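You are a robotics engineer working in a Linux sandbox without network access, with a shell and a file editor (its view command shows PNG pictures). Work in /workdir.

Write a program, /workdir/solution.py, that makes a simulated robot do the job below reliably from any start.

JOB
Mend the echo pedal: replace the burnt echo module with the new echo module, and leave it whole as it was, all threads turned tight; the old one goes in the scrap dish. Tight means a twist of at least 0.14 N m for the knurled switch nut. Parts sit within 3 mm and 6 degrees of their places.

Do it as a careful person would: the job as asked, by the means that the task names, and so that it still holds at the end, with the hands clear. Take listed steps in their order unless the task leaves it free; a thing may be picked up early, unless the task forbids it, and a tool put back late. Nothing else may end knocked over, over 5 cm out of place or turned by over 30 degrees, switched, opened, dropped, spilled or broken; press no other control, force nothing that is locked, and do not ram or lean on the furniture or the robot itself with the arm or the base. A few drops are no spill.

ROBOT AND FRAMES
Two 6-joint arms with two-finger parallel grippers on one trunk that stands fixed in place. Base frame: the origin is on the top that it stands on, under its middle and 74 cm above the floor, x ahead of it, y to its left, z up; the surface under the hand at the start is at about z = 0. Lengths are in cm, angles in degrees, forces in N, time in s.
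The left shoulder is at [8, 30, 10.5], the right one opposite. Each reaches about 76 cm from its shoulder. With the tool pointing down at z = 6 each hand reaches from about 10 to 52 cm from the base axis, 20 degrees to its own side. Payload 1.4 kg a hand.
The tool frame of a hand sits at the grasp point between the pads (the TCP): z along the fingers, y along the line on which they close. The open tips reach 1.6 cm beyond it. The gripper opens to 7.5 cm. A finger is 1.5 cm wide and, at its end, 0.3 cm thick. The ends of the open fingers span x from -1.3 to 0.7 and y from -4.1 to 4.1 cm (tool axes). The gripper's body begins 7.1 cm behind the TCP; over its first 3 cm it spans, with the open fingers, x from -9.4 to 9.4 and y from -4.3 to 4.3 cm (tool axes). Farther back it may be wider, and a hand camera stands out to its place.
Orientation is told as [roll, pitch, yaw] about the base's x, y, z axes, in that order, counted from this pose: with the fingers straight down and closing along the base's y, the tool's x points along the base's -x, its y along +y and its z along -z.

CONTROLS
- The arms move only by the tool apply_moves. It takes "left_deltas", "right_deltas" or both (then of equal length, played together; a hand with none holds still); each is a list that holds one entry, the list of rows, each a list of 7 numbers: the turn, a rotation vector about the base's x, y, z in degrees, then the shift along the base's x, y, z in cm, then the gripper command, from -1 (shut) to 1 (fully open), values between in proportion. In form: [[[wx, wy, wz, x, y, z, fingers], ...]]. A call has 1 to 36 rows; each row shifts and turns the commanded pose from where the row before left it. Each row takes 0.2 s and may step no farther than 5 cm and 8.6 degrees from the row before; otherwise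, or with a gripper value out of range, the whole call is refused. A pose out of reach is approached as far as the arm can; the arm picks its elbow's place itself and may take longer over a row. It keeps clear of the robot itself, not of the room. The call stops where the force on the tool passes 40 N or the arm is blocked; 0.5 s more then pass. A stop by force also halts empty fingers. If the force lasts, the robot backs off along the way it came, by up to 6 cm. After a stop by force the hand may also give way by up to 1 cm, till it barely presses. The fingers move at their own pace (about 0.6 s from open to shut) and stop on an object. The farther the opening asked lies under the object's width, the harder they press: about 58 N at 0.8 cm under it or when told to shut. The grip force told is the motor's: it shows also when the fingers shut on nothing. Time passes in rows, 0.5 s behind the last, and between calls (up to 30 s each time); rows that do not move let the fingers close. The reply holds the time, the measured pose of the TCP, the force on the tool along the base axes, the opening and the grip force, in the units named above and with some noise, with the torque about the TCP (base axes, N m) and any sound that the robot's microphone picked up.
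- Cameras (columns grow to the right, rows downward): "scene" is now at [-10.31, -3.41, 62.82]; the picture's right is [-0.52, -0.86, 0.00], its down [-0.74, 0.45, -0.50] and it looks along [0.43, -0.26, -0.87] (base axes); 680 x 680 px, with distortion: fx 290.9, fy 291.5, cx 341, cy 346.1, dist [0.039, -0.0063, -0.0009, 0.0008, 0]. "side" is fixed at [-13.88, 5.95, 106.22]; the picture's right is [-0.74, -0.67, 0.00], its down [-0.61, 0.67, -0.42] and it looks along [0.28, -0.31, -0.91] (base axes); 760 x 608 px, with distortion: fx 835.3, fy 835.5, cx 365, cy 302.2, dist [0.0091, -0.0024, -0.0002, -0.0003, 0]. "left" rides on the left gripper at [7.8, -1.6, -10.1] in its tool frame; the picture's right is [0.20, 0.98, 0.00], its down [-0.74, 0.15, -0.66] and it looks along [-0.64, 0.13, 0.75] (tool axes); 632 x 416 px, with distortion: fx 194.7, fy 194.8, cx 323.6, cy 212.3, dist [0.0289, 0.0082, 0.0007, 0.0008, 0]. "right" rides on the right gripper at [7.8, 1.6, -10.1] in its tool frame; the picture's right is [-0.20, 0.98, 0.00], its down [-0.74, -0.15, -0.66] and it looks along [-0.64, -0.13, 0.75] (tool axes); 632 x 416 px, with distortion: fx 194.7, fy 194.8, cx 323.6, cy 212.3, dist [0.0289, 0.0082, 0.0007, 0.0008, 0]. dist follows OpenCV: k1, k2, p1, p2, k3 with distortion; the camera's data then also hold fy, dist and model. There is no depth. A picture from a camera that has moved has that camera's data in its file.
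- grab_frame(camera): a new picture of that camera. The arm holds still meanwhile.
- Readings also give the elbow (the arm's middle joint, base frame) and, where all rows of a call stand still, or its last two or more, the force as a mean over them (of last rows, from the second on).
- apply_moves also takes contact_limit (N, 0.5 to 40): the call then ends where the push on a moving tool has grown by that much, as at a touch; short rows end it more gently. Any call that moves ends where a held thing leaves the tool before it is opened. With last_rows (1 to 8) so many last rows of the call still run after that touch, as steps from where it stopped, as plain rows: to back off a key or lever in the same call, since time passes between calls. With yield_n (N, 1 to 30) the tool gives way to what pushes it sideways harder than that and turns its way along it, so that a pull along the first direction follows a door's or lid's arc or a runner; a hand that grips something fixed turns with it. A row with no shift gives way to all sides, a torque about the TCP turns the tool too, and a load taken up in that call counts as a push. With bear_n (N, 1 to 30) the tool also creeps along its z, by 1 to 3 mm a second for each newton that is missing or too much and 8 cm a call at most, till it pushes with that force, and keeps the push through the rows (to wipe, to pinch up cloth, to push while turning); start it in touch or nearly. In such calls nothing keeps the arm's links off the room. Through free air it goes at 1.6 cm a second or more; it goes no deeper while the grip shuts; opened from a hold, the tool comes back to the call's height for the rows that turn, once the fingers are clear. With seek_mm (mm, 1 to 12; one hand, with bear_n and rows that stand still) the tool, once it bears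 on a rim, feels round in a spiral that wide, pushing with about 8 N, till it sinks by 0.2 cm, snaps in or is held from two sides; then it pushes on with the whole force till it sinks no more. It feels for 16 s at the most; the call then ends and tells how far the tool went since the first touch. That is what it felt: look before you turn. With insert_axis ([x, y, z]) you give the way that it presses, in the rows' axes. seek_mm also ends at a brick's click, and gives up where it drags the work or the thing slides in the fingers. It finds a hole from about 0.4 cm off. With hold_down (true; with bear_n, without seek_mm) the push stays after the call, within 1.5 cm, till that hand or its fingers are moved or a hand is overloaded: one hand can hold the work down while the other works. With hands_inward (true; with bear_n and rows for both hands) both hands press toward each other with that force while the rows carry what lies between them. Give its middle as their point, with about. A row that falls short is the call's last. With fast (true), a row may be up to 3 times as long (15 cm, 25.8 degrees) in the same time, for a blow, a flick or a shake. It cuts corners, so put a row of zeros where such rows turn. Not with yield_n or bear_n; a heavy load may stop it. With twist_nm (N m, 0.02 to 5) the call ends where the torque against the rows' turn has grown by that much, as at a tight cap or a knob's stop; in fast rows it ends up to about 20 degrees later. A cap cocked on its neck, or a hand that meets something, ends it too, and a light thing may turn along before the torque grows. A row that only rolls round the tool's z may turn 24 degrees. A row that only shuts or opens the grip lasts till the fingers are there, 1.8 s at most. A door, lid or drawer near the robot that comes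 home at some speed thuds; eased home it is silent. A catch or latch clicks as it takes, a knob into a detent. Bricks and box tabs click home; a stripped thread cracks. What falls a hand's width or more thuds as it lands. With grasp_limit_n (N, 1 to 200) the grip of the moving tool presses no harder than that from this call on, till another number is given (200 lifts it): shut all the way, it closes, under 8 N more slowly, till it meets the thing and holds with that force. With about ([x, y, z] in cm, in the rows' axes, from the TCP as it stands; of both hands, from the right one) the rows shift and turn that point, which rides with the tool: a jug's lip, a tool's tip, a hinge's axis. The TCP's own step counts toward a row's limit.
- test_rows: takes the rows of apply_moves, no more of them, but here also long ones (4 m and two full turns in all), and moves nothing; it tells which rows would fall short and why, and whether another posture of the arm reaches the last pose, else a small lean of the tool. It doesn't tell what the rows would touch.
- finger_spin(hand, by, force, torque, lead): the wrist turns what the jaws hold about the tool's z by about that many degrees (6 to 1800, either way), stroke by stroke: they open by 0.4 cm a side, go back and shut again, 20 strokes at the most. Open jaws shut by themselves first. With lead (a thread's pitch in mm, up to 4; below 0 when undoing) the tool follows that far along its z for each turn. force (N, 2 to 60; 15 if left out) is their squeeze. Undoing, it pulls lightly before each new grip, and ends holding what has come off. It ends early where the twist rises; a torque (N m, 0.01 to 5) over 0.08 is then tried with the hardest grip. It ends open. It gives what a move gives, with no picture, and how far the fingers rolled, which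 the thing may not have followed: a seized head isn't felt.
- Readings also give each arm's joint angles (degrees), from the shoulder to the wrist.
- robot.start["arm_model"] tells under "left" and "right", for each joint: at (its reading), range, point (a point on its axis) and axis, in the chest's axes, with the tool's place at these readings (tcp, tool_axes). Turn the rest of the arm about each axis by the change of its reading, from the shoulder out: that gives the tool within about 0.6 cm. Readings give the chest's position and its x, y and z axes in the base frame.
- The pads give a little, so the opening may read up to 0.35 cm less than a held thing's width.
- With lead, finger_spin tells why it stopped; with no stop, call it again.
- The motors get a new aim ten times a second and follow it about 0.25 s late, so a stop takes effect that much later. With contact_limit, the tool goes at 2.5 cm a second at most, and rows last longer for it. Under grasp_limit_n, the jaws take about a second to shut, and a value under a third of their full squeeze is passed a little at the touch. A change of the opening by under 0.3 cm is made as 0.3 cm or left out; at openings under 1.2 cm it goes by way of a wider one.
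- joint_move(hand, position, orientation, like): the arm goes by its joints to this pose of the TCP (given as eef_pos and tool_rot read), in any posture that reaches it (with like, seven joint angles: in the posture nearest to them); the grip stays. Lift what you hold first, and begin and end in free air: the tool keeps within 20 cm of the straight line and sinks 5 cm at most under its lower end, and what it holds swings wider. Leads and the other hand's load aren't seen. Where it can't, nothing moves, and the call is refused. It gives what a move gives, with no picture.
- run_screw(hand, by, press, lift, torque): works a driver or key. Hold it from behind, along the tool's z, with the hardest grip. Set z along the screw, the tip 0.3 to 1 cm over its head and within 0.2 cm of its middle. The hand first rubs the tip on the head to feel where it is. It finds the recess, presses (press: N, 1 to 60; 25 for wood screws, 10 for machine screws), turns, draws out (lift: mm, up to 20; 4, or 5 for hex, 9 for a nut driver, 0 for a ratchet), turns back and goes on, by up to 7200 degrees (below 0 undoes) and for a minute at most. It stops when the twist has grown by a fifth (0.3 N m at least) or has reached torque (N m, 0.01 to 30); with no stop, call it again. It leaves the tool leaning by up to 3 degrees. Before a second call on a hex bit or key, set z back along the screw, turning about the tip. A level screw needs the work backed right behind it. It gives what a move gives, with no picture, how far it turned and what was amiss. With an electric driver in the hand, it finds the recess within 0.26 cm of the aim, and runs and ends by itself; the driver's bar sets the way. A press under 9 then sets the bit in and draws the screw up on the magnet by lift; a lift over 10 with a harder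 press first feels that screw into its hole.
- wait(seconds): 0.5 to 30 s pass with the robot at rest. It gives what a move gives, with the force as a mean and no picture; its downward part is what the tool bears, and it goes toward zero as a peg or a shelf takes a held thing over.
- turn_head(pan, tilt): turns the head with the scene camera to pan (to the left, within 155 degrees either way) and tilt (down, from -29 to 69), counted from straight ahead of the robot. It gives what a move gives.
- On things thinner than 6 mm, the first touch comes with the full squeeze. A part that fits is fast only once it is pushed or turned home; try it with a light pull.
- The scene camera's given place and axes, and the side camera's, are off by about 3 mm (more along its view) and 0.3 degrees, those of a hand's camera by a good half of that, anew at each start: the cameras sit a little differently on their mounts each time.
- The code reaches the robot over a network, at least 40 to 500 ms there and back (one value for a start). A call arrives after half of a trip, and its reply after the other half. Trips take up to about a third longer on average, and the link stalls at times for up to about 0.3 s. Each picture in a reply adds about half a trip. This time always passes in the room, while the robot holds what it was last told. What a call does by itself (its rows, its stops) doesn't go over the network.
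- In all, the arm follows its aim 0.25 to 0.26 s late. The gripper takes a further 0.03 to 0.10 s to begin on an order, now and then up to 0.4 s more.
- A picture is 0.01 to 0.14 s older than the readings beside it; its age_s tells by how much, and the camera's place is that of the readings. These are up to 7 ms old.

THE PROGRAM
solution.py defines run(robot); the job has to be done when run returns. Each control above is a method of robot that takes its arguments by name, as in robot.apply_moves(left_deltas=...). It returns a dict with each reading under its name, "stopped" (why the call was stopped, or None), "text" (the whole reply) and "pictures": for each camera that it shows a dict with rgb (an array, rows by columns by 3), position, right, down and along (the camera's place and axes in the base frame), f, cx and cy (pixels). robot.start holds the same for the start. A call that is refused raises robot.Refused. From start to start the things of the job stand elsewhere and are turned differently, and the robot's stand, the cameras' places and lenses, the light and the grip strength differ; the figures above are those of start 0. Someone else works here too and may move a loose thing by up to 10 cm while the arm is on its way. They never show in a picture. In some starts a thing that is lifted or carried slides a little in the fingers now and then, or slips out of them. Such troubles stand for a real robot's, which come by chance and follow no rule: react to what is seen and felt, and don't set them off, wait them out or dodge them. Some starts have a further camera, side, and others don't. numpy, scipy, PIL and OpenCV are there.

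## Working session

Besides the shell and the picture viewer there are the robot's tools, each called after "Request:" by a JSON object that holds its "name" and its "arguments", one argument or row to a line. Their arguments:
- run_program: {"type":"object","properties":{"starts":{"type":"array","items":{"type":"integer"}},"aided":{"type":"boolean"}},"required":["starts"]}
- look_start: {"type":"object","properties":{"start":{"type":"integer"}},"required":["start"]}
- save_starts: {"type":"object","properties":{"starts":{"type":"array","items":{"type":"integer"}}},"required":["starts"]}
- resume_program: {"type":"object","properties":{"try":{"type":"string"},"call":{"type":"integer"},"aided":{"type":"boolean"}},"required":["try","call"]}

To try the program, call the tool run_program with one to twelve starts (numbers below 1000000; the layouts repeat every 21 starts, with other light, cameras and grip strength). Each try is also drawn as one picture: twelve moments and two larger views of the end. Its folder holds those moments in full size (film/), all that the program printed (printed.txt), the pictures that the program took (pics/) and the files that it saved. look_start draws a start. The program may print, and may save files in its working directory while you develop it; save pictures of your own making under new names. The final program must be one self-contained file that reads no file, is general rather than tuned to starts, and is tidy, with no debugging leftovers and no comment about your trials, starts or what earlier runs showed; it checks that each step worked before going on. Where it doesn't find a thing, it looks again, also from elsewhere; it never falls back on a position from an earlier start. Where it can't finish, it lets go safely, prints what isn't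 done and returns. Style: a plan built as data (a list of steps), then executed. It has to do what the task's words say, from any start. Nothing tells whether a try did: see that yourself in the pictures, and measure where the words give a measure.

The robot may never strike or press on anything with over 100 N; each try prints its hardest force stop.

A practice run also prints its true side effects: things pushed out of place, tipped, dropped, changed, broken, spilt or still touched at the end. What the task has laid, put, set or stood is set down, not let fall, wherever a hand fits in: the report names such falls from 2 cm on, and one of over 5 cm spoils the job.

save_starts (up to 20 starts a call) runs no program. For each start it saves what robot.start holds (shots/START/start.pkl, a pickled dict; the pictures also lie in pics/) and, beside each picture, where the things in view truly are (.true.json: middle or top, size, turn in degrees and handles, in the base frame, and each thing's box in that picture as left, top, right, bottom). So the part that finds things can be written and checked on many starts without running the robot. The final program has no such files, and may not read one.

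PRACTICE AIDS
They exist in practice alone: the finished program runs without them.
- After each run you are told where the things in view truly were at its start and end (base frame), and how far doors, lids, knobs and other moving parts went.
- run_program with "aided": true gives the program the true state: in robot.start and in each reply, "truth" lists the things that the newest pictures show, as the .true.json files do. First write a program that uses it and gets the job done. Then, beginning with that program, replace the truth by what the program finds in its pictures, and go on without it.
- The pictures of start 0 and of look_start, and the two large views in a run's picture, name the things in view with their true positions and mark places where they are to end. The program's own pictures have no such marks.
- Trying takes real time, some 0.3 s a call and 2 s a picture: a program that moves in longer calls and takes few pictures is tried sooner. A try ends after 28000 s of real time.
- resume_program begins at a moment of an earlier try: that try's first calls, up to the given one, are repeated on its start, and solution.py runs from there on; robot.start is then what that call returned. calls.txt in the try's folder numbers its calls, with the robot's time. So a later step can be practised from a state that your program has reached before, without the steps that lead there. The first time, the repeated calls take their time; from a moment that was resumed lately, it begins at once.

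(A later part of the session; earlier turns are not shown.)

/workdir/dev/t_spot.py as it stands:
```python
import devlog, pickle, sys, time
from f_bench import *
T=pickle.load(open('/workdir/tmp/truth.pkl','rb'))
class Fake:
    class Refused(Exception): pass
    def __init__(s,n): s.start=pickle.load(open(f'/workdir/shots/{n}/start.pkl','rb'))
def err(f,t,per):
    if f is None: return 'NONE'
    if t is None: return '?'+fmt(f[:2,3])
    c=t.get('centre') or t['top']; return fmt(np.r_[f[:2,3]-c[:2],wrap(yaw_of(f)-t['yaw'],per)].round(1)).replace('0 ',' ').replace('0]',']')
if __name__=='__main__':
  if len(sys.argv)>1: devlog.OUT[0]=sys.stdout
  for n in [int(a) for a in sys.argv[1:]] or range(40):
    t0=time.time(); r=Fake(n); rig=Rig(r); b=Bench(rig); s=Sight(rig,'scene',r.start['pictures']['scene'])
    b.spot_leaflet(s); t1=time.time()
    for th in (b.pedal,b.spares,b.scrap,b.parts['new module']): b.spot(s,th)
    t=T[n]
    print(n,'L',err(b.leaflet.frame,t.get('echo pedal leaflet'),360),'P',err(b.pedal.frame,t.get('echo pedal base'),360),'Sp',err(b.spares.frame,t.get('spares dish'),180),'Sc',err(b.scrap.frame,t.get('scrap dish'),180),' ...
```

```bash
cd /workdir; cat src/e_rig.py src/a_geo.py src/b_arm.py
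```

```text
from d_things import *

# ---------------------------------------------------------------- the robot and what is known of its errors

PLAY = 0.3
PEDAL, PART, STATES = slice(26, 29), slice(29, 35), 35
FLOOR_SPREAD = spread_of(0.02, 0.02, 0.02, 0.12, 0.12, 0.12)


class Belief:
    """A Kalman estimate: for each arm six steady joint errors, six from play and the tool's length,
    then the pedal's x, y and yaw, then a step of the part that is being handled, in its own axes."""

    def __init__(self):
        self.mean = np.zeros(STATES)
        self.cov = spread_of(*([1.8] * 6 + [PLAY] * 6 + [0.25]) * 2, *[1.0] * 9)
        self.mean[[12, 25]] = -0.25

    def drift(self, slots, travel):
        """Joints that travel lose their play's state, and their steady errors wander a little."""
        keep = np.ones(STATES)
        keep[slots[6:12]] = np.exp(-travel / 6)
        self.mean *= keep
        self.cov *= np.outer(keep, keep)
        self.cov[slots[:12], slots[:12]] += np.r_[0.0008 * travel, PLAY ** 2 * (1 - keep[slots[6:12]] ** 2)]

    def recast(self, slots, slopes, spread):
        """Lets the errors of some entries follow from all by slopes, with a spread of their own on top."""
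        change = np.eye(STATES)
        change[slots] = slopes
        self.cov = change @ self.cov @ change.T
        self.cov[slots, slots] += spread

    def learn(self, slopes, spread, step, information):
        cross = self.cov @ slopes.T
        self.mean += cross @ np.linalg.solve(spread, step)
        self.cov -= cross @ information @ np.linalg.solve(np.eye(6) + spread @ information, cross.T)
        self.cov = (self.cov + self.cov.T) / 2


class Hand:
    """read: the tool's pose by the motors; command: where they aim; tool: where it is thought to be."""

    def __init__(self, rig, side, first_slot, start):
        self.rig, self.side, self.slots = rig, side, np.arange(first_slot, first_slot + 13)
        chest = pose(start["chest position"], np.array(start["chest axes"], float).T)
        self.link = Linkage(start["arm_model"][side], chest)
        self.read, self.part, self.duty = None, None, None
        self.note(start)
        self.command, self.opening = self.read, self.width
        self.told_mount = inv(self.read) @ View(start["pictures"][side]).told
        self.mount, self.mounts = self.told_mount, []

    def note(self, reply):
        angles = Rotation.from_euler("xyz", reply[self.side + "_tool_rot"], degrees=True)
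        self.arrive(pose(reply[self.side + "_eef_pos"], angles.as_matrix() @ DOWN))
        self.width = reply[self.side + "_width"]
        self.force = np.array(reply.get(self.side + "_mean force", reply[self.side + "_force"]))
        self.moment = np.array(reply[self.side + "_moment"])

    def arrive(self, read):
        if self.read is not None:
            travel = np.abs(self.link.posture(read)["q"] - self.link.posture(self.read)["q"])
            self.rig.belief.drift(self.slots, np.maximum(travel - 0.1, 0))
        self.read = read

    def true(self, read):
        errors = self.rig.belief.mean[self.slots]
        return self.link.bend(read, errors[:6] + errors[6:12]) @ pose((0, 0, errors[12]))

    def aim(self, tool):
        errors = self.rig.belief.mean[self.slots]
        return self.link.bend(tool @ pose((0, 0, -errors[12])), -errors[:6] - errors[6:12])

    @property
    def tool(self):
        return self.true(self.read)

    def slopes(self, frame):
        """How a frame that rides on the tool steps, in its own axes, with each entry of the belief."""
        tool, out = self.tool, np.zeros((6, STATES))
        jacobian = self.link.jacobian(tool)
        steps = np.column_stack([jacobian, jacobian, np.r_[tool[:3, 2], 0, 0, 0]])
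        steps[:3] += np.cross(np.radians(steps[3:].T), frame[:3, 3] - tool[:3, 3]).T
        out[:, self.slots] = np.kron(np.eye(2), frame[:3, :3].T) @ steps
        return out

    def beads(self, tools=None, width=None):
        """The arm and what it holds as spheres."""
        tools = self.tool if tools is None else tools
        beads = self.link.beads(tools, self.width if width is None else width)
        return np.concatenate([beads, placed(tools @ self.part.frame, self.part.beads)], -2) if self.part else beads

    def fit_mount(self, view):
        """Finds the camera's place on the hand from the outline of the empty, open fingers."""
        if self.part is None and self.opening > 2.4 and self.width > self.opening - 0.2 and len(self.mounts) < 7:
            fit = fit_edges(view, finger_lines(self.width), inv(self.mount), spread_of(0.3, 0.3, 0.3, 0.1, 0.1, 0.1),
                            reaches=(8, 6, 4, 3, 2, 2), expected=inv(self.told_mount))
            log("mount", self.side, fit.match, gap(inv(fit.frame), self.told_mount))  # dev
            if fit.match > 0.75:
                self.mounts.append(gap(inv(fit.frame), self.told_mount))
                self.mount = nudge(self.told_mount, np.median(self.mounts, 0))

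    def follow(self, aims, **limits):
        """Leads the command through poses, one row each; tells whether a limit on the twist ended that."""
        for first in range(0, len(aims), 36):
            rows = []
            for aim in aims[first:first + 36]:
                step, self.command = gap(aim, self.command), aim
                rows.append([*map(float, step[[3, 4, 5, 0, 1, 2]]), float(min(self.opening / 3.75 - 1, 1))])
            reply = self.rig.call("apply_moves", **{self.side + "_deltas": [rows]}, **limits)
            if reply["stopped"] and limits and "torque" in reply["stopped"]:
                return True
            if reply["stopped"]:
                raise Trouble(f"the {self.side} hand was stopped: {reply['stopped']}")
        return False

    def expect_at(self, goal, tolerance):
        self.command = self.read
        if norm(gap(goal, self.tool)[:3]) > tolerance:
            raise Trouble(f"the {self.side} hand did not get to its goal")

    def glide(self, goals, pace=2.5):
        """Moves through free air along straight lines to true poses, at pace cm a row."""
        corners = np.array([self.link.coordinates(tool) for tool in [self.true(self.command), *goals]])
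        points = []
        for a, b in zip(corners, corners[1:]):
            count = int(np.ceil(max(norm(b[:3] - a[:3]) / pace, (norm(b[3:5] - a[3:5]) + abs(b[5] - a[5])) / 7.5)))
            points += list(np.linspace(a, b, count + 1)[1:])
        if points:
            self.follow(self.aim(tool_at(points)))
        self.expect_at(goals[-1], 3.0)

    def settle(self, goal, tolerance=0.05, rounds=4):
        """Works off what is left between the tool and a goal in free air."""
        for _ in range(rounds):
            step = gap(self.aim(goal), self.read)
            if norm(step[:3]) < tolerance and norm(step[3:]) < 14 * tolerance + 0.2:
                break
            self.shift(0.85 * step, int(max(norm(step[:3]) / 1.0, norm(step[3:]) / 5)) + 1)
            self.command = self.read
        log("settled", self.side, gap(goal, self.tool))  # dev
        self.expect_at(goal, 1.0)

    def shift(self, step, rows=1):
        """Steps the command on, wherever the tool is; for moves in touch with something."""
        step = np.r_[step, np.zeros(6 - len(step))]
        self.follow(nudge(self.command, np.outer(np.arange(1, rows + 1) / rows, step)))

    def ease(self):
        """Brings the command back to the tool, so that it no longer presses."""
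        for _ in range(3):
            lead = gap(self.read, self.command)
            if norm(lead[:3]) > 0.3 or norm(lead[3:]) > 2:
                angles = self.link.posture(self.command)["q"] - self.link.posture(self.read)["q"]
                shares = np.linspace(1, 0, int(max(norm(lead[:3]) / 1.0, norm(lead[3:]) / 3)) + 2)[1:]
                self.follow([self.link.bend(self.read, share * angles) for share in shares])
        self.command = self.read

    def press(self, force):
        """Leads the command on so that the tool, which is in touch, pushes down with a force."""
        self.follow([self.link.lead_for(self.read, f) for f in [*np.arange(3, force, 2.5), force, force, force]])
        if self.force[2] < force / 2:
            raise Trouble(f"the {self.side} hand does not press as it should")

    def touch_down(self, depth):
        """Goes down by about depth until something bears the tool; tells whether anything did."""
        self.shift((0, 0, -depth - 0.3), 2 + int(depth / 0.2))
        for _ in range(8):
            log("touch", self.side, gap(self.read, self.command), self.force)  # dev
            if self.read[2, 3] - self.command[2, 3] > 0.4:
                return True
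            self.shift((0, 0, -0.3), 2)
        return False

    def rise(self, height):
        self.ease()
        self.shift((0, 0, height), 1 + int(height / 0.6))
        self.command = self.read

    def grip(self, opening):
        self.opening = opening
        self.follow([self.command])


class Rig:
    def __init__(self, robot):
        self.robot, self.belief = robot, Belief()
        self.hands = [Hand(self, side, 13 * k, robot.start) for k, side in enumerate(("left", "right"))]
        self.heard = ""

    def other(self, hand):
        return self.hands[hand is self.hands[0]]

    def call(self, control, **arguments):
        try:
            reply = getattr(self.robot, control)(**arguments)
        except self.robot.Refused as refusal:
            raise Trouble(f"{control} was refused: {refusal}") from refusal
        if "left_eef_pos" in reply:
            for hand in self.hands:
                hand.note(reply)
                if reply["stopped"]:
                    hand.command = hand.read
        self.heard += "".join(line for line in reply["text"].splitlines() if line.startswith("heard"))
        return reply
import cv2
import numpy as np
from scipy.spatial import ConvexHull
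from scipy.spatial.transform import Rotation

# ---------------------------------------------------------------- poses (4 x 4, cm and degrees)

DOWN = np.diag([-1.0, 1.0, -1.0])
UP = np.array([0.0, 0.0, 1.0])


class Trouble(Exception):
    """A step did not work as meant."""


def norm(vector, axis=None):
    return np.linalg.norm(vector, axis=axis)


def unit(vector):
    return vector / np.maximum(np.linalg.norm(vector, axis=-1, keepdims=True), 1e-9)


def dot(a, b):
    return np.sum(a * b, axis=-1)


def stack(*columns):
    return np.stack(np.broadcast_arrays(*columns), -1).astype(float)


def wrap(angle, period=360.0):
    return (angle + period / 2) % period - period / 2


def turn(vector):
    vector = np.asarray(vector, float)
    return Rotation.from_rotvec(vector.reshape(-1, 3), degrees=True).as_matrix().reshape(vector.shape + (3,))


def turn_of(matrix):
    return Rotation.from_matrix(matrix[:3, :3]).as_rotvec(degrees=True)


def pose(position=(0, 0, 0), rotation=np.eye(3)):
    out = np.zeros(np.broadcast_shapes(np.shape(position)[:-1], rotation.shape[:-2]) + (4, 4))
    out[..., :3, :3], out[..., :3, 3], out[..., 3, 3] = rotation, position, 1
    return out


def flat(x=0.0, y=0.0, z=0.0, yaw=0.0):
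    return pose(stack(x, y, z), turn(stack(0, 0, yaw)))


def inv(frame):
    back = np.swapaxes(frame[..., :3, :3], -1, -2)
    return pose(-(back @ frame[..., :3, 3:])[..., 0], back)


def carry(frame, points):
    """Points of a frame in its parent's axes; a batch of frames gives a batch of point lists."""
    shift = frame[:3, 3] if frame.ndim == 2 else frame[..., None, :3, 3]
    return np.asarray(points, float) @ np.swapaxes(frame[..., :3, :3], -1, -2) + shift


def yaw_of(frame):
    return np.degrees(np.arctan2(frame[..., 1, 0], frame[..., 0, 0]))


def tilt_of(frame):
    return np.degrees(np.arccos(np.clip(frame[..., 2, 2], -1, 1)))


def raised(frame, height):
    return flat(z=height) @ frame


def nudge(frame, step):
    """Shifts a frame by step[:3] and turns it about its origin by step[3:], in its parent's axes."""
    return pose(frame[:3, 3] + step[..., :3], turn(step[..., 3:]) @ frame[:3, :3])


def gap(goal, frame):
    """The step that nudges frame onto goal."""
    return np.r_[goal[:3, 3] - frame[:3, 3], turn_of(goal[:3, :3] @ frame[:3, :3].T)]


def own_gap(goal, frame):
    """The same step in the frame's own axes."""
    return gap(inv(frame) @ goal, np.eye(4))


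def spread_of(*sigmas):
    return np.diag(np.square(sigmas))
from a_geo import *

# ---------------------------------------------------------------- the arms

TIP = 1.6
FINGER_BEADS = ([(x, 0.12, 1.35, 0.27) for x in (0.45, -0.3)] + [(x, 0.2, 0.65, 0.33) for x in (0.38, -0.3, -0.95)]
                + [(x, 0.28, -0.25, 0.45) for x in (0.28, -0.65, -1.6)]
                + [(x, 0.38, -1.4, 0.65) for x in (0.1, -1.2, -2.4)]
                + [(-0.5, 0.6, -3.0, 1.1), (-0.9, 1.2, -4.7, 1.5), (-3.3, 0.6, -4.0, 1.3), (-5.6, 0.6, -5.4, 1.3)])
BODY_BEADS = ([(x, y, -7.6, 1.7) for x in (-7.8, -5.5, -3.2, -1.0) for y in (-2.7, 0, 2.7)]
              + [(-4.4, 0, z, 3.1) for z in (-10.5, -13.5, -16.5)])
CAMERA_BEADS = [(7.8, -10.1, 2.0), (4.8, -11.2, 1.2), (2.0, -12.0, 1.2)]
LINK_BEADS = [("motor", "cross", 2, 3.5), ("wrist", "cross", 2, 4.0), ("elbow", "wrist", 6, 4.2),
              ("elbow", "shoulder", 4, 4.6)]
SLIM_BEADS = 22
HULL_TRIM = np.repeat([0.15, -0.45, 0.6, -0.4], [SLIM_BEADS, 26, 4, 10])
MAST_BEADS = [(0, 0, 2.4, 6.2)] + [(3.1 - 0.35 * z, 0, z, 2.7) for z in range(7, 40, 3)]
JOINT_STIFFNESS = np.array([80.0, 80.0, 80.0, 10.0, 10.0, 10.0])


class Linkage:
    """Closed-form postures of one arm, with the link lengths of the robot's own model."""

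    def __init__(self, model, chest):
        used = [0, 1, 3, 4, 5, 6]
        points = carry(chest, np.array(model["point"])[used])
        axes = unit(np.array(model["axis"])[used] @ chest[:3, :3].T)
        tool = chest @ pose(model["tcp"], Rotation.from_matrix(np.array(model["tool_axes"]).T).as_matrix())
        cross = points[5] + axes[5] * dot(points[4] - points[5], axes[5])
        self.base = np.r_[points[0, :2], points[1, 2]]
        self.outward = np.sign(self.base[1])
        self.stand = np.array(MAST_BEADS + [(self.base[0] + 0.4, side * self.base[1] + y, 3.0, 4.0)
                                            for side in (1, -1) for y in (-7.6, -3.8, 0, 3.8, 7.6)])
        self.lead = norm(points[1, :2] - points[0, :2])
        self.upper, self.fore, self.drop = norm(np.diff([*points[1:4], cross], axis=0), 1)
        self.cross = carry(inv(tool), cross)
        at = np.array(model["at"])[used]
        self.zero = np.zeros(6)
        self.zero[1:4] = at[1:4] - self.posture(tool)["q"][1:4]
        self.range = np.array(model["range"])[used]
        self.range[[0, 4]] -= np.array([np.mean(self.range[0]), 90.0])[:, None]

    def posture(self, tools):
        """Joint angles, joint places and the reach left over (cm) for tool poses of any batch shape."""
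        x, z = tools[..., :3, 0], tools[..., :3, 2]
        cross = tools[..., :3, :3] @ self.cross + tools[..., :3, 3]
        out = unit((cross - self.base) * [1, 1, 0])
        side = np.cross(UP, out)
        down = unit(z - side * dot(z, side)[..., None])
        ahead = np.cross(down, side)
        shoulder, wrist = self.base + self.lead * out, cross - self.drop * down
        span = norm(wrist - shoulder, -1)
        a, b = self.upper, self.fore
        lean = np.arctan2(dot(wrist - shoulder, out), (wrist - shoulder)[..., 2])
        lean = lean - np.arccos(np.clip((a * a + span ** 2 - b * b) / (2 * a * span), -1, 1))
        bend = np.arccos(np.clip((span ** 2 - a * a - b * b) / (2 * a * b), -1, 1))
        pitch = np.arctan2(dot(down, out), down[..., 2]) % (2 * np.pi) - lean - bend
        roll = np.arctan2(dot(np.cross(-ahead, x), z), dot(-ahead, x))
        q = np.degrees(np.stack([np.arctan2(out[..., 1], out[..., 0]), lean, bend, pitch,
                                 np.arcsin(np.clip(dot(z, side), -1, 1)), roll], -1)) + self.zero
        elbow = shoulder + a * (np.sin(lean)[..., None] * out + np.cos(lean)[..., None] * UP)
        hinges = [(self.base, UP), (shoulder, side), (elbow, side), (wrist, side), (cross, ahead), (cross, z)]
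        return dict(q=q, shoulder=shoulder, elbow=elbow, wrist=wrist, cross=cross, motor=cross + 6.3 * ahead,
                    hinges=hinges, spare=a + b - span)

    def bend(self, tools, angles):
        """Where the tool goes when each joint turns by its angle."""
        for (point, axis), angle in reversed(list(zip(self.posture(tools)["hinges"], angles))):
            tools = pose(point, turn(axis * angle)) @ pose(-point) @ tools
        return tools

    def jacobian(self, tool):
        """Tool step (as for nudge) per degree of each joint."""
        return np.column_stack([np.r_[np.radians(np.cross(axis, tool[:3, 3] - point)), axis]
                                for point, axis in self.posture(tool)["hinges"]])

    def lead_for(self, tools, force):
        """Where the command has to lie for the soft joints to press the tool down with a force."""
        levers = [np.cross(axis, tools[..., :3, 3] - point)[..., 2:] for point, axis in self.posture(tools)["hinges"]]
        return self.bend(tools, [np.degrees(-force * lever / 100 / k) for lever, k in zip(levers, JOINT_STIFFNESS)])

    def beads(self, tools, width):
        """The arm as spheres (x, y, z, radius), from the fingertips on."""
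        joints = self.posture(tools)
        fingers = np.array([(x, sign * y, z, r) for x, y, z, r in FINGER_BEADS for sign in (1, -1)])
        fingers = fingers + np.multiply.outer(width / 2, np.sign(fingers) * [0, 1, 0, 0])
        camera = [(x, -0.205 * x * self.outward, z, r) for x, z, r in CAMERA_BEADS]
        beads = [placed(tools, fingers), placed(tools, np.array(BODY_BEADS + camera))]
        for a, b, count, radius in LINK_BEADS:
            share = np.linspace(0, 1, count, endpoint=False)[:, None]
            places = joints[a][..., None, :] * (1 - share) + joints[b][..., None, :] * share
            beads.append(stack(*np.moveaxis(places, -1, 0), radius))
        return np.concatenate(beads, -2)

    def hull(self, tools, width):
        """The spheres by which the robot keeps its commands clear of itself."""
        return self.beads(tools, width) + np.outer(HULL_TRIM, [0, 0, 0, 1])

    def freedom(self, tools):
        """How far (about degrees) the arm is from the end of a joint or of its reach, and from the robot's body."""
        joints, hull = self.posture(tools), self.hull(tools, 3.0)
        ends = np.minimum(joints["q"] - self.range[:, 0], self.range[:, 1] - joints["q"])
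        shoulder, upper = joints["shoulder"], joints["elbow"] - joints["shoulder"]
        own = [(shoulder, 5.3), (0.35 * shoulder + 0.65 * self.base - 4.3 * UP, 5.3)]
        own += [(shoulder + share * upper, 4.4) for share in (0.2, 0.4, 0.6)]
        own = np.stack([stack(*np.moveaxis(place, -1, 0), radius) for place, radius in own], -2)
        body = np.minimum(bead_gap(hull[..., 20:-10, :], own), bead_gap(hull[..., :-4, :], self.stand))
        return np.minimum(np.minimum(ends.min(-1), 6 * joints["spare"] - 3), 4 + 6 * body)

    def coordinates(self, tool):
        """Place, lean and spin of the tool; blending these never turns the wrist through its stop."""
        axis = np.cross(-UP, tool[:3, 2])
        lean = unit(axis) * np.degrees(np.arctan2(norm(axis), -tool[2, 2]))
        heading = self.posture(tool)["q"][0]
        spin = heading + wrap(yaw_of(turn(-lean) @ tool[:3, :3] @ DOWN) - heading)
        return np.r_[tool[:3, 3], lean[:2], spin]


def tool_at(coordinates):
    x, y, z, a, b, spin = np.moveaxis(np.asarray(coordinates, float), -1, 0)
    return pose(stack(x, y, z), turn(stack(a, b, 0)) @ turn(stack(0, 0, spin)) @ DOWN)


def placed(frames, beads):
    return stack(*np.moveaxis(carry(frames, beads[..., :3]), -1, 0), beads[..., 3])


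def bead_gap(a, b):
    """The least gap between two sets of spheres."""
    a, b = a.astype(np.float32), b.astype(np.float32)
    square = (dot(a[..., :3], a[..., :3])[..., :, None] + dot(b[..., :3], b[..., :3])[..., None, :]
              - 2 * a[..., :3] @ np.swapaxes(b[..., :3], -1, -2))
    return (np.sqrt(np.maximum(square, 0)) - a[..., :, None, 3] - b[..., None, :, 3]).min((-1, -2))
```

```bash
cd /workdir; cat src/c_vis.py; cat dev/devrun.py; cat dev/w.sh dev/lg.sh dev/stub.sh
```

```text
from b_arm import *

# ---------------------------------------------------------------- shapes and their edges in a picture


class View:
    """One picture with its camera; told is the camera's pose as the robot gives it."""

    def __init__(self, picture):
        self.rgb = np.asarray(picture["rgb"])
        axes = np.column_stack([picture[k] for k in ("right", "down", "along")])
        self.told = pose(picture["position"], Rotation.from_matrix(axes).as_matrix())
        self.focal = np.array([picture["f"], picture.get("fy", picture["f"])], float)
        self.centre = np.array([picture["cx"], picture["cy"]], float)
        self.dist = np.asarray(picture.get("dist", np.zeros(5)), float)
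        self.size = np.array(self.rgb.shape[1::-1])
        self.image = np.sqrt(self.rgb.astype(np.float32) / 255 + 0.04)
        self.kept = {}

    def project(self, points):
        """Pixels of points given in the camera's axes."""
        z = np.maximum(points[..., 2], 0.05)
        x, y = points[..., 0] / z, points[..., 1] / z
        k1, k2, p1, p2, k3 = self.dist
        r2 = np.minimum(x * x + y * y, 5.0)
        scale = 1 + r2 * (k1 + r2 * (k2 + r2 * k3))
        u = x * scale + 2 * p1 * x * y + p2 * (r2 + 2 * x * x)
        v = y * scale + p1 * (r2 + 2 * y * y) + 2 * p2 * x * y
        return np.stack([u, v], -1) * self.focal + self.centre

    def inside(self, pixels, margin=2):
        return np.all((pixels >= margin) & (pixels <= self.size - 1 - margin), axis=-1)

    def smooth(self, blur):
        if blur not in self.kept:
            self.kept[blur] = cv2.GaussianBlur(self.image, (0, 0), blur)
        return self.kept[blur]

    def slopes(self, blur):
        """The colour gradient's structure tensor (xx, xy, yy) at each pixel."""
        if -blur not in self.kept:
            dy, dx = np.gradient(self.smooth(blur), axis=(0, 1))
            self.kept[-blur] = np.stack([(dx * dx).sum(2), (dx * dy).sum(2), (dy * dy).sum(2)], -1)
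        return self.kept[-blur]

    def tints(self, pixels):
        """Red and blue against green, and brightness, all as logarithms."""
        red, green, blue = np.moveaxis(np.log(sample(pixels, self.smooth(0.6)) ** 2 - 0.016), -1, 0)
        return stack(red - green, blue - green, green)


def sample(pixels, image):
    grid = np.ascontiguousarray(pixels, np.float32)
    return cv2.remap(image, grid, None, cv2.INTER_LINEAR, borderMode=cv2.BORDER_REPLICATE)


def rounded(length, width, radius=0.0, at=(0.0, 0.0)):
    """Outline of a rectangle with round corners, counter-clockwise."""
    points = []
    for k, corner in enumerate([(1, 1), (-1, 1), (-1, -1), (1, -1)]):
        angles = np.radians(90 * k + np.linspace(0, 90, 4 if radius else 1))
        middle = np.array(corner) * [length / 2 - radius, width / 2 - radius]
        points += list(middle + radius * np.c_[np.cos(angles), np.sin(angles)])
    return np.array(points) + at


def circle(radius, at=(0.0, 0.0)):
    angles = np.linspace(0, 2 * np.pi, 32 if radius > 0.5 else 16, endpoint=False)
    return radius * np.c_[np.cos(angles), np.sin(angles)] + at


def stitches(starts, ends, pitch):
    """Evenly spread points on line segments, with their directions and the segment of each."""
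    lengths = norm(ends - starts, 1)
    counts = np.maximum(np.round(lengths / pitch), 1).astype(int)
    owner = np.repeat(np.arange(len(starts)), counts)
    share = (np.concatenate([np.arange(c) for c in counts]) + 0.5) / counts[owner]
    return starts[owner] + share[:, None] * (ends - starts)[owner], unit(ends - starts)[owner], owner


class Solid:
    """A convex body that hides what lies behind it."""

    def __init__(self, corners):
        self.corners = np.asarray(corners, float)
        self.planes = np.unique(ConvexHull(self.corners).equations.round(6), axis=0)

    def hides(self, eye, points, grow=0.0):
        normals, offsets = self.planes[:, :3], self.planes[:, 3] - grow
        start = normals @ eye + offsets
        slope = (points - eye) @ normals.T
        cut = -start / np.where(np.abs(slope) < 1e-9, 1e-9, slope)
        enter = np.where(slope < 0, cut, 0.0).max(1)
        return enter < np.minimum(np.where(slope >= 0, cut, 1.0).min(1), 1.0)


class Balls:
    """Spheres that hide what lies behind them."""

    def __init__(self, beads):
        self.beads = beads

    def hides(self, eye, points, grow=0.0):
        centres, length = self.beads[:, :3] - eye, norm(points - eye, 1)[:, None]
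        along = unit(points - eye) @ centres.T
        aside = dot(centres, centres) - along ** 2 + (along - np.clip(along, 0, length)) ** 2
        return (aside < (self.beads[:, 3] + grow) ** 2).any(1)


class Prism(Solid):
    """An upright convex prism; weights tell the trust in its top, foot and side edges."""

    def __init__(self, outline, foot, top, weights=(1.0, 0.5, 1.0), pitch=0.18):
        self.rings = [stack(*outline.T, top), stack(*outline.T, foot)]
        super().__init__(np.vstack(self.rings))
        self.weights = weights
        self.rims = [stitches(ring, np.roll(ring, -1, 0), pitch) for ring in self.rings]
        self.ribs = stitches(self.rings[1], self.rings[0], pitch)
        self.outward = np.cross(np.roll(self.rings[1], -1, 0) - self.rings[1], UP)

    def edges(self, eye):
        front = dot(eye - self.rings[1], self.outward) > 0
        above, below = eye[2] > self.rings[0][0, 2], eye[2] < self.rings[1][0, 2]
        shown = (front | above, front | below, front != np.roll(front, 1))
        for (points, ways, owner), seen, weight in zip([*self.rims, self.ribs], shown, self.weights):
            yield points[seen[owner]], ways[seen[owner]], weight

    def block(self):
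        middle, half = self.corners.mean(0), np.ptp(self.corners, axis=0) / 2
        slack = half[0] + half[1] - (self.corners - middle)[:, :2].sum(1).max()
        return Block(pose(middle), half, slack / (2 - np.sqrt(2)))


class Block(Solid):
    """A box with round upright edges, as an obstacle."""

    def __init__(self, frame, half, radius=0.0):
        super().__init__(carry(frame, stack(*np.meshgrid(*[[-1, 1]] * 3)).reshape(-1, 3) * half))
        self.back, self.core, self.radius = inv(frame), np.array(half) - [radius, radius, 0], radius

    def distance(self, points):
        x, y, z = (np.abs(carry(self.back, points)) - self.core).T
        aside = np.hypot(np.maximum(x, 0), np.maximum(y, 0)) + np.minimum(np.maximum(x, y), 0) - self.radius
        return np.hypot(np.maximum(aside, 0), np.maximum(z, 0)) + np.minimum(np.maximum(aside, z), 0)


class Mark:
    """A line through points: a printed outline, the rim of a hole or a silhouette."""

    def __init__(self, points, weight=1.0, pitch=0.18):
        points = np.asarray(points, float)
        self.points, self.ways, _ = stitches(points[:-1], points[1:], pitch)
        self.weight = weight

    def edges(self, eye):
        yield self.points, self.ways, self.weight


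def loop(outline, z, weight=1.0):
    return Mark(stack(*np.vstack([outline, outline[:1]]).T, z), weight)


def unhidden(points, blockers):
    """Which points (camera axes) no blocker (solid, its frame in the camera's axes, margin) hides."""
    seen = points[:, 2] > 1.0
    for solid, place, grow in blockers:
        back = inv(place)
        seen[seen] = ~solid.hides(back[:3, 3], carry(back, points[seen]), grow)
    return seen


def visible_edges(shape, frame, blockers=()):
    """Points, directions and weights of the edges that a camera sees of a shape at frame (camera axes)."""
    eye = inv(frame)[:3, 3]
    found = [(p, d, np.full(len(p), w)) for piece in shape for p, d, w in piece.edges(eye) if w]
    points, ways, weights = (np.concatenate(column) for column in zip(*found))
    own = [(piece, frame, -0.01) for piece in shape if isinstance(piece, Solid)]
    seen = unhidden(carry(frame, points + 0.05 * unit(eye - points)), own + list(blockers))
    return points[seen], ways[seen], weights[seen]


def normals_in(view, points, ways):
    pixels = view.project(points)
    return pixels, unit(view.project(points + 0.01 * ways) - pixels)[..., ::-1] * [1, -1]


def edge_strengths(view, pixels, across, blur):
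    """The squared colour gradient across lines and along them."""
    xx, xy, yy = np.moveaxis(sample(pixels, view.slopes(blur)), -1, 0)
    mine = xx * across[..., 0] ** 2 + 2 * xy * across[..., 0] * across[..., 1] + yy * across[..., 1] ** 2
    return np.maximum(mine, 0), np.maximum(xx + yy - mine, 1e-12)


def edge_scores(view, edges, frames, blur=1.0):
    """How well the edges lie on the picture's own, from 0 to 1, at each of the frames."""
    points, ways, weights = edges
    scores = []
    for batch in np.array_split(frames, 1 + len(frames) * max(len(points), 20) // 300000):
        pixels, across = normals_in(view, carry(batch, points), ways @ batch[:, :3, :3].transpose(0, 2, 1))
        mine, others = np.sqrt(edge_strengths(view, pixels, across, blur))
        strength = np.maximum(mine - others, 0) * np.hypot(blur, 1)
        scores.append((strength / (strength + 0.03) * view.inside(pixels)) @ weights / weights.sum())
    return np.concatenate(scores)


def edge_offsets(view, pixels, across, reach):
    """Distance (px) to the nearest clear edge along each normal, and how clear it is."""
    steps = np.arange(-reach - 1, reach + 1.01, 0.5)
    profile = sample(pixels[:, None] + across[:, None] * steps[:, None], view.smooth(0.6))
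    slope, steps = norm(profile[:, 2:] - profile[:, :-2], 2), steps[1:-1]
    peak = (slope[:, 1:-1] >= slope[:, :-2]) & (slope[:, 1:-1] >= slope[:, 2:])
    liking = np.sqrt(slope) * np.exp(-0.5 * (steps / (0.55 * reach)) ** 2)
    best, rows = np.argmax(liking[:, 1:-1] * peak, 1) + 1, np.arange(len(pixels))
    a, b, c = (slope[rows, best + k] for k in (-1, 0, 1))
    offsets = steps[best] + 0.5 * np.clip(0.5 * (a - c) / np.minimum(a - 2 * b + c, -1e-6), -1, 1)
    return offsets, np.clip((b - 0.015) / 0.04, 0, 1) * peak.any(1)


class Fit:
    """A shape's frame in a camera's axes; match is the share of its edges found, seen their number."""

    def __init__(self, frame, match=0.0, seen=0.0, information=np.zeros((6, 6))):
        self.frame, self.match, self.seen, self.information = frame, match, seen, information


def fit_edges(view, shape, frame, spread, blockers=(), reaches=(4, 3, 2, 2, 2), expected=None):
    """Draws a shape onto a picture's edges. spread: covariance of a step from expected, in its own axes."""
    expected = frame if expected is None else expected
    firmness = np.linalg.inv(spread)
    probes = nudge(np.eye(4), 1e-3 * np.eye(6))
    for reach in reaches:
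        points, ways, weights = visible_edges(shape, frame, blockers)
        pixels, across = normals_in(view, carry(frame, points), ways @ frame[:3, :3].T)
        keep = view.inside(pixels, 4)
        if keep.sum() < 8:
            return Fit(frame)
        points, weights, pixels, across = points[keep], weights[keep], pixels[keep], across[keep]
        offsets, clear = edge_offsets(view, pixels, across, reach)
        moves = dot(view.project(carry(frame @ probes, points)) - pixels, across).T / 1e-3
        drift, step = own_gap(frame, expected), np.zeros(6)
        for scale in reach * np.array([1.0, 0.6, 0.4, 0.3, 0.3, 0.3]):
            trust = weights * clear / (1 + ((offsets - moves @ step) / scale) ** 2) ** 2 * (2.0 / reach) ** 2
            information = moves.T @ (moves * trust[:, None])
            step = np.linalg.solve(information + firmness, moves.T @ (trust * offsets) - firmness @ drift)
        frame = frame @ nudge(np.eye(4), step)
    mine, others = edge_strengths(view, (pixels + offsets[:, None] * across)[None], across[None], 1.0)
    found = (np.abs(offsets - moves @ step) < 1.2) * (clear > 0.2) * np.clip(3 * mine / (mine + others) - 1.2, 0, 1)[0]
    return Fit(frame, float(found @ weights / weights.sum()), float(weights.sum()), information)


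def search(view, shape, frame, shift, swing, spread, blockers=(), tries=3):
    """Looks for a shape within shift (cm, in x and y) and swing (degrees) of frame; gives the best fit."""
    edges = visible_edges(shape, frame, blockers)
    if len(edges[0]) < 8:
        return Fit(frame)
    edges = [column[::1 + len(column) // 160] for column in edges]
    size, pixel = norm(edges[0][:, :2], 1).max(), norm(frame[:3, 3]) / view.focal[0]
    shift = np.broadcast_to(shift, 2)
    pitch = max(1.5 * pixel, np.sqrt(shift.prod()) / 16)
    xs, ys = (np.arange(-np.ceil(s / pitch), np.ceil(s / pitch) + 0.5) * pitch for s in shift)
    count = int(np.radians(swing) * size / pitch / 1.5 + 0.5)
    yaws = np.arange(-count, count + 1) * swing / max(count, 1)
    x, y, yaw = (column.ravel() for column in np.meshgrid(xs, ys, yaws))
    frames = frame @ flat(x, y, 0, yaw)
    blur = float(np.clip(np.round(0.7 * pitch / pixel), 1, 4))
    scores, fits = edge_scores(view, edges, frames, blur), []
    for _ in range(tries):
        best = int(np.argmax(scores))
        fits.append(fit_edges(view, shape, frames[best], spread, blockers, (2 + 2 * blur, 2 + blur, 3, 2, 2, 2)))
        apart = norm(stack(x - x[best], y - y[best], np.radians(yaw - yaw[best]) * size), 1)
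        scores = np.where(apart < 3 * pitch, -1, scores)
    return max(fits, key=lambda fit: fit.match * np.sqrt(fit.seen))


def locate(view, shape, expected, spread, blockers, turns):
    """Fits a shape anywhere within a spread round where it is expected; turns: whether its yaw shows."""
    sigma, starts = np.sqrt(np.diag(spread)), [expected]
    if sigma[:2].max() > 0.2:
        starts = [expected @ nudge(np.eye(4), k * spread[2] / sigma[2]) for k in (0, 1.3, -1.3)]
        starts = [search(view, shape, start, 2.5 * sigma[:2].max(), 2.5 * sigma[5] * turns, spread, blockers).frame
                  for start in starts[:3 if sigma[2] > 0.7 else 1]]
    fits = [fit_edges(view, shape, start, spread, blockers, (5, 4, 3, 2, 2, 2), expected) for start in starts]
    return max(fits, key=lambda fit: fit.match)


def finger_lines(width):
    """The fingers' outline as their own camera sees it, in the tool's axes."""
    outer = [(0.7, 0.27, 1.5), (0.7, 0.735, -1.1), (0.71, 2.18, -4.6)]
    inner = [(0.55, 0, 1.6), (-0.46, 0, 1.6), (-2.33, 0.04, -0.6), (-4.52, 0.2, -3.0)]
    return [Mark((np.array(line) + [0, width / 2, 0]) * [1, sign, 1], pitch=0.12)
            for sign in (1, -1) for line in (outer, inner)]


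def gripper(width):
    """The fingers and the gripper's body as solids, in the tool's axes."""
    tip = [(0.7, 0, 1.6), (-0.46, 0, 1.6), (0.7, 0.27, 1.6), (-0.46, 0.27, 1.6)]
    waist = [(0.7, 0, -1.1), (0.7, 0.74, -1.1), (-2.8, 0, -1.1), (-2.8, 0.5, -1.1)]
    root = [(0.7, 0, -5.6), (0.7, 2.6, -5.6), (-6.9, 0, -5.6), (-6.9, 1.0, -5.6)]
    fingers = [Solid((np.array(part) + [0, width / 2, 0]) * [1, sign, 1])
               for sign in (1, -1) for part in (tip + waist, waist + root)]
    return fingers + [Prism(rounded(10.2, max(width + 5.2, 8.6), at=(-4.4, 0)), -20, -5.6, pitch=9)]
"""Development wrapper: logs, traces, truth, state saving."""
import sys, pickle, time, traceback, builtins, os, glob
sys.path.insert(0,'/workdir/dev')
import devlog
from devlog import log, fmt
import numpy as np, cv2
class Spy:
    def __init__(s,robot,start=None,n=0):
        s.r=robot; s.start=start or robot.start; s.Refused=robot.Refused; s.n=n; s.truth={}; s.t=0; s.job=None; s.note(robot.start); s.fresh=[]
    def note(s,r):
        s.fresh=r.get('truth',[])
        for n in {t['name'] for t in s.fresh}: s.truth[n]=[t for t in s.fresh if t['name']==n]
    def __getattr__(s,name):
        def call(**k):
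            s.n+=1; r=getattr(s.r,name)(**k); s.t=r.get('t',s.t); s.note(r)
            ex=[l[:300] for l in r['text'].split('\n') if l and not l.startswith(('t:','left_','right_','chest','head pan','right joints','left joints','stops so far'))]
            if ex and name!='grab_frame': log('   !!',name,ex)
            return r
        return call
NAMES={'pedal':'echo pedal base','cover':'echo pedal cover','nut':'knurled switch nut','new module':'new echo module','burnt module':'burnt echo module'}
def true_frame(spy,thing,near,M):
    c=[t for t in spy.truth.get(NAMES.get(thing.name,'pedal knob'),[])]
    if not c: return None,None
    t=min(c,key=lambda t:np.linalg.norm(np.array(t['centre'])-near[:3,3]))
    return M.flat(*t['centre'][:2],t['centre'][2]-t['size'][2]/2,t['yaw']),t
def setup(robot,M,resume=None):
    out=open('out.txt','w'); st=pickle.load(open(resume,'rb')) if resume else None
    spy=Spy(robot,st and st['start'],st['n'] if st else 0)
    def lg(*a): print(spy.n,*[fmt(x) for x in a],file=out,flush=True)
    devlog.OUT[0]=out; builtins.log=lg; globals()['log']=lg
    job=M.Job(spy); spy.job=job; b=job.bench; os.makedirs('tr',exist_ok=True)
    def trace(sight,thing,fit,bl):
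        p,d,w=M.visible_edges(thing.shape,fit.frame,bl)
        pickle.dump(dict(rgb=sight.view.rgb,px=sight.view.project(M.carry(fit.frame,p)),frame=fit.frame,bl=bl,name=thing.name,focal=sight.view.focal,centre=sight.view.centre,dist=sight.view.dist,shape=thing.shape,match=fit.match),open(f'tr/{spy.n:04d}_{thing.name.replace(" ","")}.pkl','wb'))
    builtins.trace=trace
    def truth(tag,part):
        """believed and true offset of a part from its seat"""
        if not spy.truth: return
        f=b.frame_of(part); P=b.frame_of(b.pedal); F,t=true_frame(spy,part,f,M); Q,q=true_frame(spy,b.pedal,P,M)
        if F is None or Q is None: return
        Q[2,3]=0
        lg('   TRUTH',tag,part.name,'believed',M.own_gap(f,P@part.seat),'true',M.own_gap(F,Q@part.seat)[[0,1,2,5]],'tilt',t['tilt'],'abs err',f[:3,3]-F[:3,3],'pedal',M.gap(P,Q)[[0,1,5]],q['tilt'])
    builtins.truth=truth
    things=[b.pedal,b.leaflet,b.spares,b.scrap,*b.parts.values()]
    HK=('read','command','opening','width','mount','mounts','duty')
    if st:
        b.belief.mean,b.belief.cov=st['mean'],st['cov']; b.wood,b.from_clutter=st['maps']
        for h,d in zip(job.rig.hands,st['hands']): h.__dict__.update(d); h.note(robot.start)
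        for t,d in zip(things,st['things']):
            t.__dict__.update(d)
            if t.hand is not None: t.hand=job.rig.hands[t.hand]; t.hand.part=t
        b.attended=b.parts.get(st['attended']); b.pedal.assemble(); job.__dict__.update(st.get('extra',{}))
    def save(k):
        lg('STATE',spy.n,'step',k,'t',spy.t)
        pickle.dump(dict(start=spy.start,n=spy.n,k=k,mean=b.belief.mean,cov=b.belief.cov,maps=(b.wood,b.from_clutter),hands=[{k:h.__dict__[k] for k in HK} for h in job.rig.hands],
            things=[{**{k:v for k,v in t.__dict__.items() if k in('frame','seated','lift','home','fitted')},'hand':t.hand and job.rig.hands.index(t.hand)} for t in things],attended=b.attended and b.attended.name,
            extra={k:v for k,v in job.__dict__.items() if isinstance(v,(int,float,bool,set))}),open(f'state{spy.n}.pkl','wb'))
    builtins.save=save
    return job,(st['k'] if st else 0)
def play(robot,M,plan=None,resume=None,upto=None,k0=None):
    job,k=setup(robot,M,resume); k0=k if k0 is None else k0
    for k,step in list(enumerate(plan or M.PLAN))[k0:upto]:
        save(k); log('==',*step)
        try:
            if not M.carry_out(job,*step): print('GAVE UP',k,step); save(k); return job
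        except Exception as e:
            log(traceback.format_exc()); print('CRASH',k,step,repr(e)); return job
    save(k+1); print('done',job.rig.robot.t); return job
#!/bin/bash
# w.sh RUN_START from to [exclude] [width]
f=/workdir/runs/${1%_*}_start${1#*_}/out.txt
awk -v a=$2 -v b=$3 '$1>=a && $1<=b' $f | grep -v -E " (${4:-route|STATE|mount|settled}) " | sed 's/abs err.*//; s/\(measure .*\]\) \[.*/\1/' | cut -c1-${5:-170}
#!/bin/bash
# lg.sh RUN [exclude-regex]
f=$(ls -d /workdir/runs/$1* | head -1)
grep -v -E " (${2:-settled|route|touch|measure|shut|mount|STATE}) " $f/out.txt | sed 's/abs err.*//; s/\(stroke [^ ]*\) None \[[^]]* \([^ ]*\)\] \[[^]]*\] \[[^]]* \([^ ]*\)\]/\1 lead \2 Mz \3/' | cut -c1-${3:-170}
#!/bin/bash
# stub.sh [resume-state] [extra args]
cat > /workdir/solution.py <<F
import sys; sys.path.insert(0,'/workdir/dev')
import devrun
import i_run as M
def run(robot): devrun.play(robot,M,None,${1:-None}${2:+,$2})
F
cd /workdir; python -c "import solution"
```

```bash
cd /workdir; tail -50 runs/038_start1/out.txt | cut -c1-200; cat dev/sub.py; cat dev/t_plan.py | head -60
```

```text
19 route right [9.29 0.00 0.00 0.00] 0.00
21 measure right pedal 0.91 314 3.31 [-0.03 -0.37 0.24 -0.46 0.78 0.74] [0.32 0.38 0.21 0.77 0.73 0.63]
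23 settled right [0.04 -0.04 -0.07 0.05 -0.27 -0.17]
24 measure right pedal 0.93 317 0.97 [0.02 -0.05 0.06 -0.20 0.17 0.08] [0.09 0.23 0.11 0.61 0.37 0.31]
27 settled right [-0.06 0.03 0.07 0.09 0.35 0.04]
28 touch right [0.02 0.09 0.60 0.33 -0.39 -0.14] [-2.60 0.10 4.00]
29 holding right [0.25 1.62 20.16] [-0.24 -0.02 -0.08 0.62 0.46 -0.21]
29 route left [9.95 8.19 -18.00 -0.31] 0.00
31 mount left 0.98 [-0.06 0.03 0.11 -0.03 -0.01 -0.00]
31 measure left pedal 0.92 240 0.17 [0.08 -0.03 -0.02 0.00 -0.14 -0.17] [0.40 0.42 0.37 0.75 0.57 0.82]
35 settled left [-0.02 -0.07 0.07 -0.02 -0.01 0.08]
36 mount left 0.94 [-0.06 0.03 0.11 -0.04 -0.01 -0.01]
36 measure left pedal 0.89 215 2.87 [-0.13 0.09 -0.02 -0.17 -0.08 0.20] [0.15 0.23 0.16 0.55 0.42 0.30]
40 settled left [-0.05 -0.04 0.18 -0.29 -0.09 -0.07]
41 mount left 0.90 [-0.06 0.03 0.11 -0.02 -0.01 -0.01]
41 measure left pedal 0.90 187 1.15 [-0.06 0.01 0.00 -0.00 -0.00 0.10] [0.10 0.16 0.14 0.48 0.35 0.25]
45 settled left [0.13 0.00 -0.11 0.03 -0.08 0.17]
46 shut knob 3 1.56 1.70
47    !! apply_moves (heard: pop)
47 pull [0.16 0.07 -0.25 -0.11 -0.26 0.33] 2.26 [-3.40 5.90 -2.00] 1.56
47 STATE 47 step 4 t 96.70
47 == park knob 3
50 place knob 3 [25.03 -0.79 45.20] 2.56
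50 route right [9.06 3.90 -2.06 -0.10] 1.37
50 TROUBLE park no free way for the right hand
52 place knob 3 [24.96 -0.82 43.56] 2.55
52 route right [10.38 3.01 -2.83 -0.01] 1.51
52 TROUBLE park no free way for the right hand
54 place knob 3 [24.74 -0.77 46.34] 2.57
54 route right [11.05 4.22 -10.64 0.28] 1.49
54 TROUBLE put_aside no free way for the right hand
54 place knob 3 [25.06 -1.05 46.43] 2.60
54 route right [11.03 2.75 -3.72 0.05] 1.58
54 TROUBLE park no free way for the right hand
56 place knob 3 [25.23 -0.80 45.29] 2.57
56 route right [11.48 3.65 -10.47 0.28] 1.46
56 TROUBLE park no free way for the right hand
58 place knob 3 [24.74 -0.88 40.93] 2.56
58 route right [12.03 3.48 -8.80 0.30] 1.53
58 TROUBLE put_aside no free way for the right hand
58 place knob 3 [25.44 -0.86 46.90] 2.59
58 route right [12.06 2.60 -7.27 0.23] 1.54
58 TROUBLE park no free way for the right hand
60 place knob 3 [25.20 -0.69 46.29] 2.56
60 route right [12.90 3.48 -1.59 -0.01] 1.59
60 TROUBLE park no free way for the right hand
62 place knob 3 [26.95 1.19 44.57] 2.71
62 route right [13.34 4.31 -8.80 0.33] 1.55
62 TROUBLE put_aside no free way for the right hand
62 STATE 62 step 4 t 121.30
def sub(path, old, new):
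    path='/workdir/src/'+path if '/' not in path else path
    s=open(path).read(); assert s.count(old)==1,(path,s.count(old),old); open(path,'w').write(s.replace(old,new))
def between(path, a, b, new):
    path='/workdir/src/'+path if '/' not in path else path
    s=open(path).read(); assert s.count(a)==1,(path,s.count(a),a); i=s.index(a); j=s.index(b,i+1) if b else len(s); open(path,'w').write(s[:i]+new+s[j:])
from t_spot import *
from g_plan import *
def world(n):
    r=Fake(n); rig=Rig(r); b=Bench(rig); s=Sight(rig,'scene',r.start['pictures']['scene']); t=T[n]
    b.spot_leaflet(s); p=t['echo pedal base']; b.put(b.pedal,flat(*p['centre'][:2],0,p['yaw']))
    for k in (n%21,n%21+21):
        if k in T:
            m=T[k].get('new echo module'); sc=T[k].get('scrap dish')
            if m: b.put(b.spares,flat(*m['centre'][:2],0,m['yaw'])); b.put(b.parts['new module'],b.spares.frame)
            if sc: b.put(b.scrap,flat(*(sc.get('top') or sc['centre'])[:2],0,sc['yaw']))
    b.chart([s]); return rig,b,Planner(b)
if __name__=='__main__':
  for n in [int(a) for a in sys.argv[1:]] or range(21):
    rig,b,pl=world(n); P=b.parts; print(n,fmt(b.pedal.frame[:2,3]),fmt(yaw_of(b.pedal.frame))); devlog.OUT[0]=sys.stdout; t0=time.time()
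    def tryit(f,*a):
        try: return f(*a)
        except Trouble as e: print('   TROUBLE',e)
    for k in (3,2,1):
        tryit(pl.pull,P[f'knob {k}']); P[f'knob {k}'].seated=False; b.pedal.assemble()
    tryit(pl.screwing,P['nut']); P['nut'].seated=False
    pl.grasp(P['cover'],[b.frame_of(P['cover'])]); P['cover'].seated=False; b.pedal.assemble()
    tryit(pl.pull,P['burnt module']); P['burnt module'].seated=False
    m=P['new module']
    if m.frame is not None: pl.grasp(m,[m.frame,b.frame_of(b.pedal)@m.seat])
    print('  time',round(time.time()-t0,1)); devlog.OUT[0]=None
```

```bash
cd /workdir; head -40 runs/038_start1/out.txt | cut -c1-200; ls runs/038_start1; ls runs/038_start1/film | head -20
```

```text
0 STATE 0 step 0 t 0
0 == survey
2 leaflet 0.94 210.00 [44.41 -24.31 -0.09]
2 route left [11.96 0.00 0.00 0.00] 0.00
3 route right [12.71 0.00 0.00 0.00] 0.00
6 spot pedal ((0.75 407.10 [13.59 -10.82 0.09]) (0.93 407.30 [13.56 -10.79 0.17]))
6 spot spares dish ((0.90 190.90 [16.63 9.58 -0.78]))
6 spot scrap dish ((0.72 110.40 [21.76 -41.43 -0.21]))
6 STATE 6 step 1 t 12.40
6 == calibrate left
6 viewpoint left [-0.02 -0.17 11.95 -11.79 -4.00 -77.78] 5.93
6 route left [11.97 1.93 1.32 0.00] 0.00
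8 mount left 0.96 [-0.05 0.03 0.06 -0.02 -0.01 0.01]
8 measure left pedal 0.93 402 3.45 [2.21 -0.57 0.30 0.40 -3.03 0.89] [1.74 1.72 1.54 2.77 2.41 3.29]
8 viewpoint left [0.16 0.81 12.03 -6.18 -0.52 -141.30] 6.54
8 route left [11.61 0.00 0.00 0.00] 0.00
10 mount left 0.96 [-0.05 0.02 0.07 -0.04 -0.02 0.00]
10 measure left pedal 0.96 391 0.19 [-0.01 -0.05 -0.03 0.08 0.07 0.01] [0.31 0.25 0.17 0.59 0.53 0.64]
10 viewpoint left [0.08 0.08 12.19 -11.30 -3.06 -22.92] 5.89
10 route left [12.08 0.00 0.00 0.00] 0.00
12 mount left 0.99 [-0.04 0.02 0.07 -0.05 -0.02 0.00]
12 measure left pedal 0.93 397 0.90 [-0.04 0.14 0.04 -0.10 -0.22 0.41] [0.29 0.32 0.27 0.62 0.44 0.64]
12 STATE 12 step 2 t 31.90
12 == calibrate right
12 viewpoint right [-1.43 -0.44 10.98 7.87 2.76 70.97] 6.30
12 route left [12.06 0.00 0.00 0.00] 0.04
13 route right [10.98 2.30 -5.64 -0.18] 0.00
15 mount right 0.95 [0.21 0.02 -0.08 -0.05 -0.00 -0.00]
15 measure right pedal 0.94 346 0.75 [0.08 -0.13 0.29 -0.57 0.77 -1.46] [1.66 1.26 1.01 2.04 3.04 2.85]
15 viewpoint right [0.24 0.25 10.97 2.50 -1.53 10.21] 5.46
15 route right [10.62 0.00 0.00 0.00] 0.00
17 mount right 1.00 [0.21 0.02 -0.07 -0.05 -0.01 0.01]
17 measure right pedal 0.93 362 0.59 [0.09 0.06 -0.04 0.12 -0.28 -0.29] [0.23 0.22 0.11 0.73 0.56 0.65]
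17 viewpoint right [0.03 0.50 11.10 7.35 -1.86 134.48] 5.47
17 route right [11.03 0.00 0.00 0.00] 0.00
19 mount right 0.89 [0.21 0.02 -0.08 -0.06 -0.00 -0.01]
19 measure right pedal 0.93 402 1.15 [-0.23 -0.14 0.15 -0.00 0.42 0.19] [0.25 0.23 0.18 0.53 0.56 0.65]
19 STATE 19 step 3 t 54.30
19 == pull_off knob 3
19 best left [154.39 5.91 2.82 -0.66 26.98 24.78 -1.63] 6.43
calls.txt
film
film.png
out.txt
pics
printed.txt
solution.py
state0.pkl
state12.pkl
state19.pkl
state47.pkl
state6.pkl
state62.pkl
tr
00_0s.png
01_10s.png
02_13s.png
03_22s.png
04_39s.png
05_54s.png
06_67s.png
07_80s.png
08_91s.png
09_97s.png
10_111s.png
11_121s.png
```

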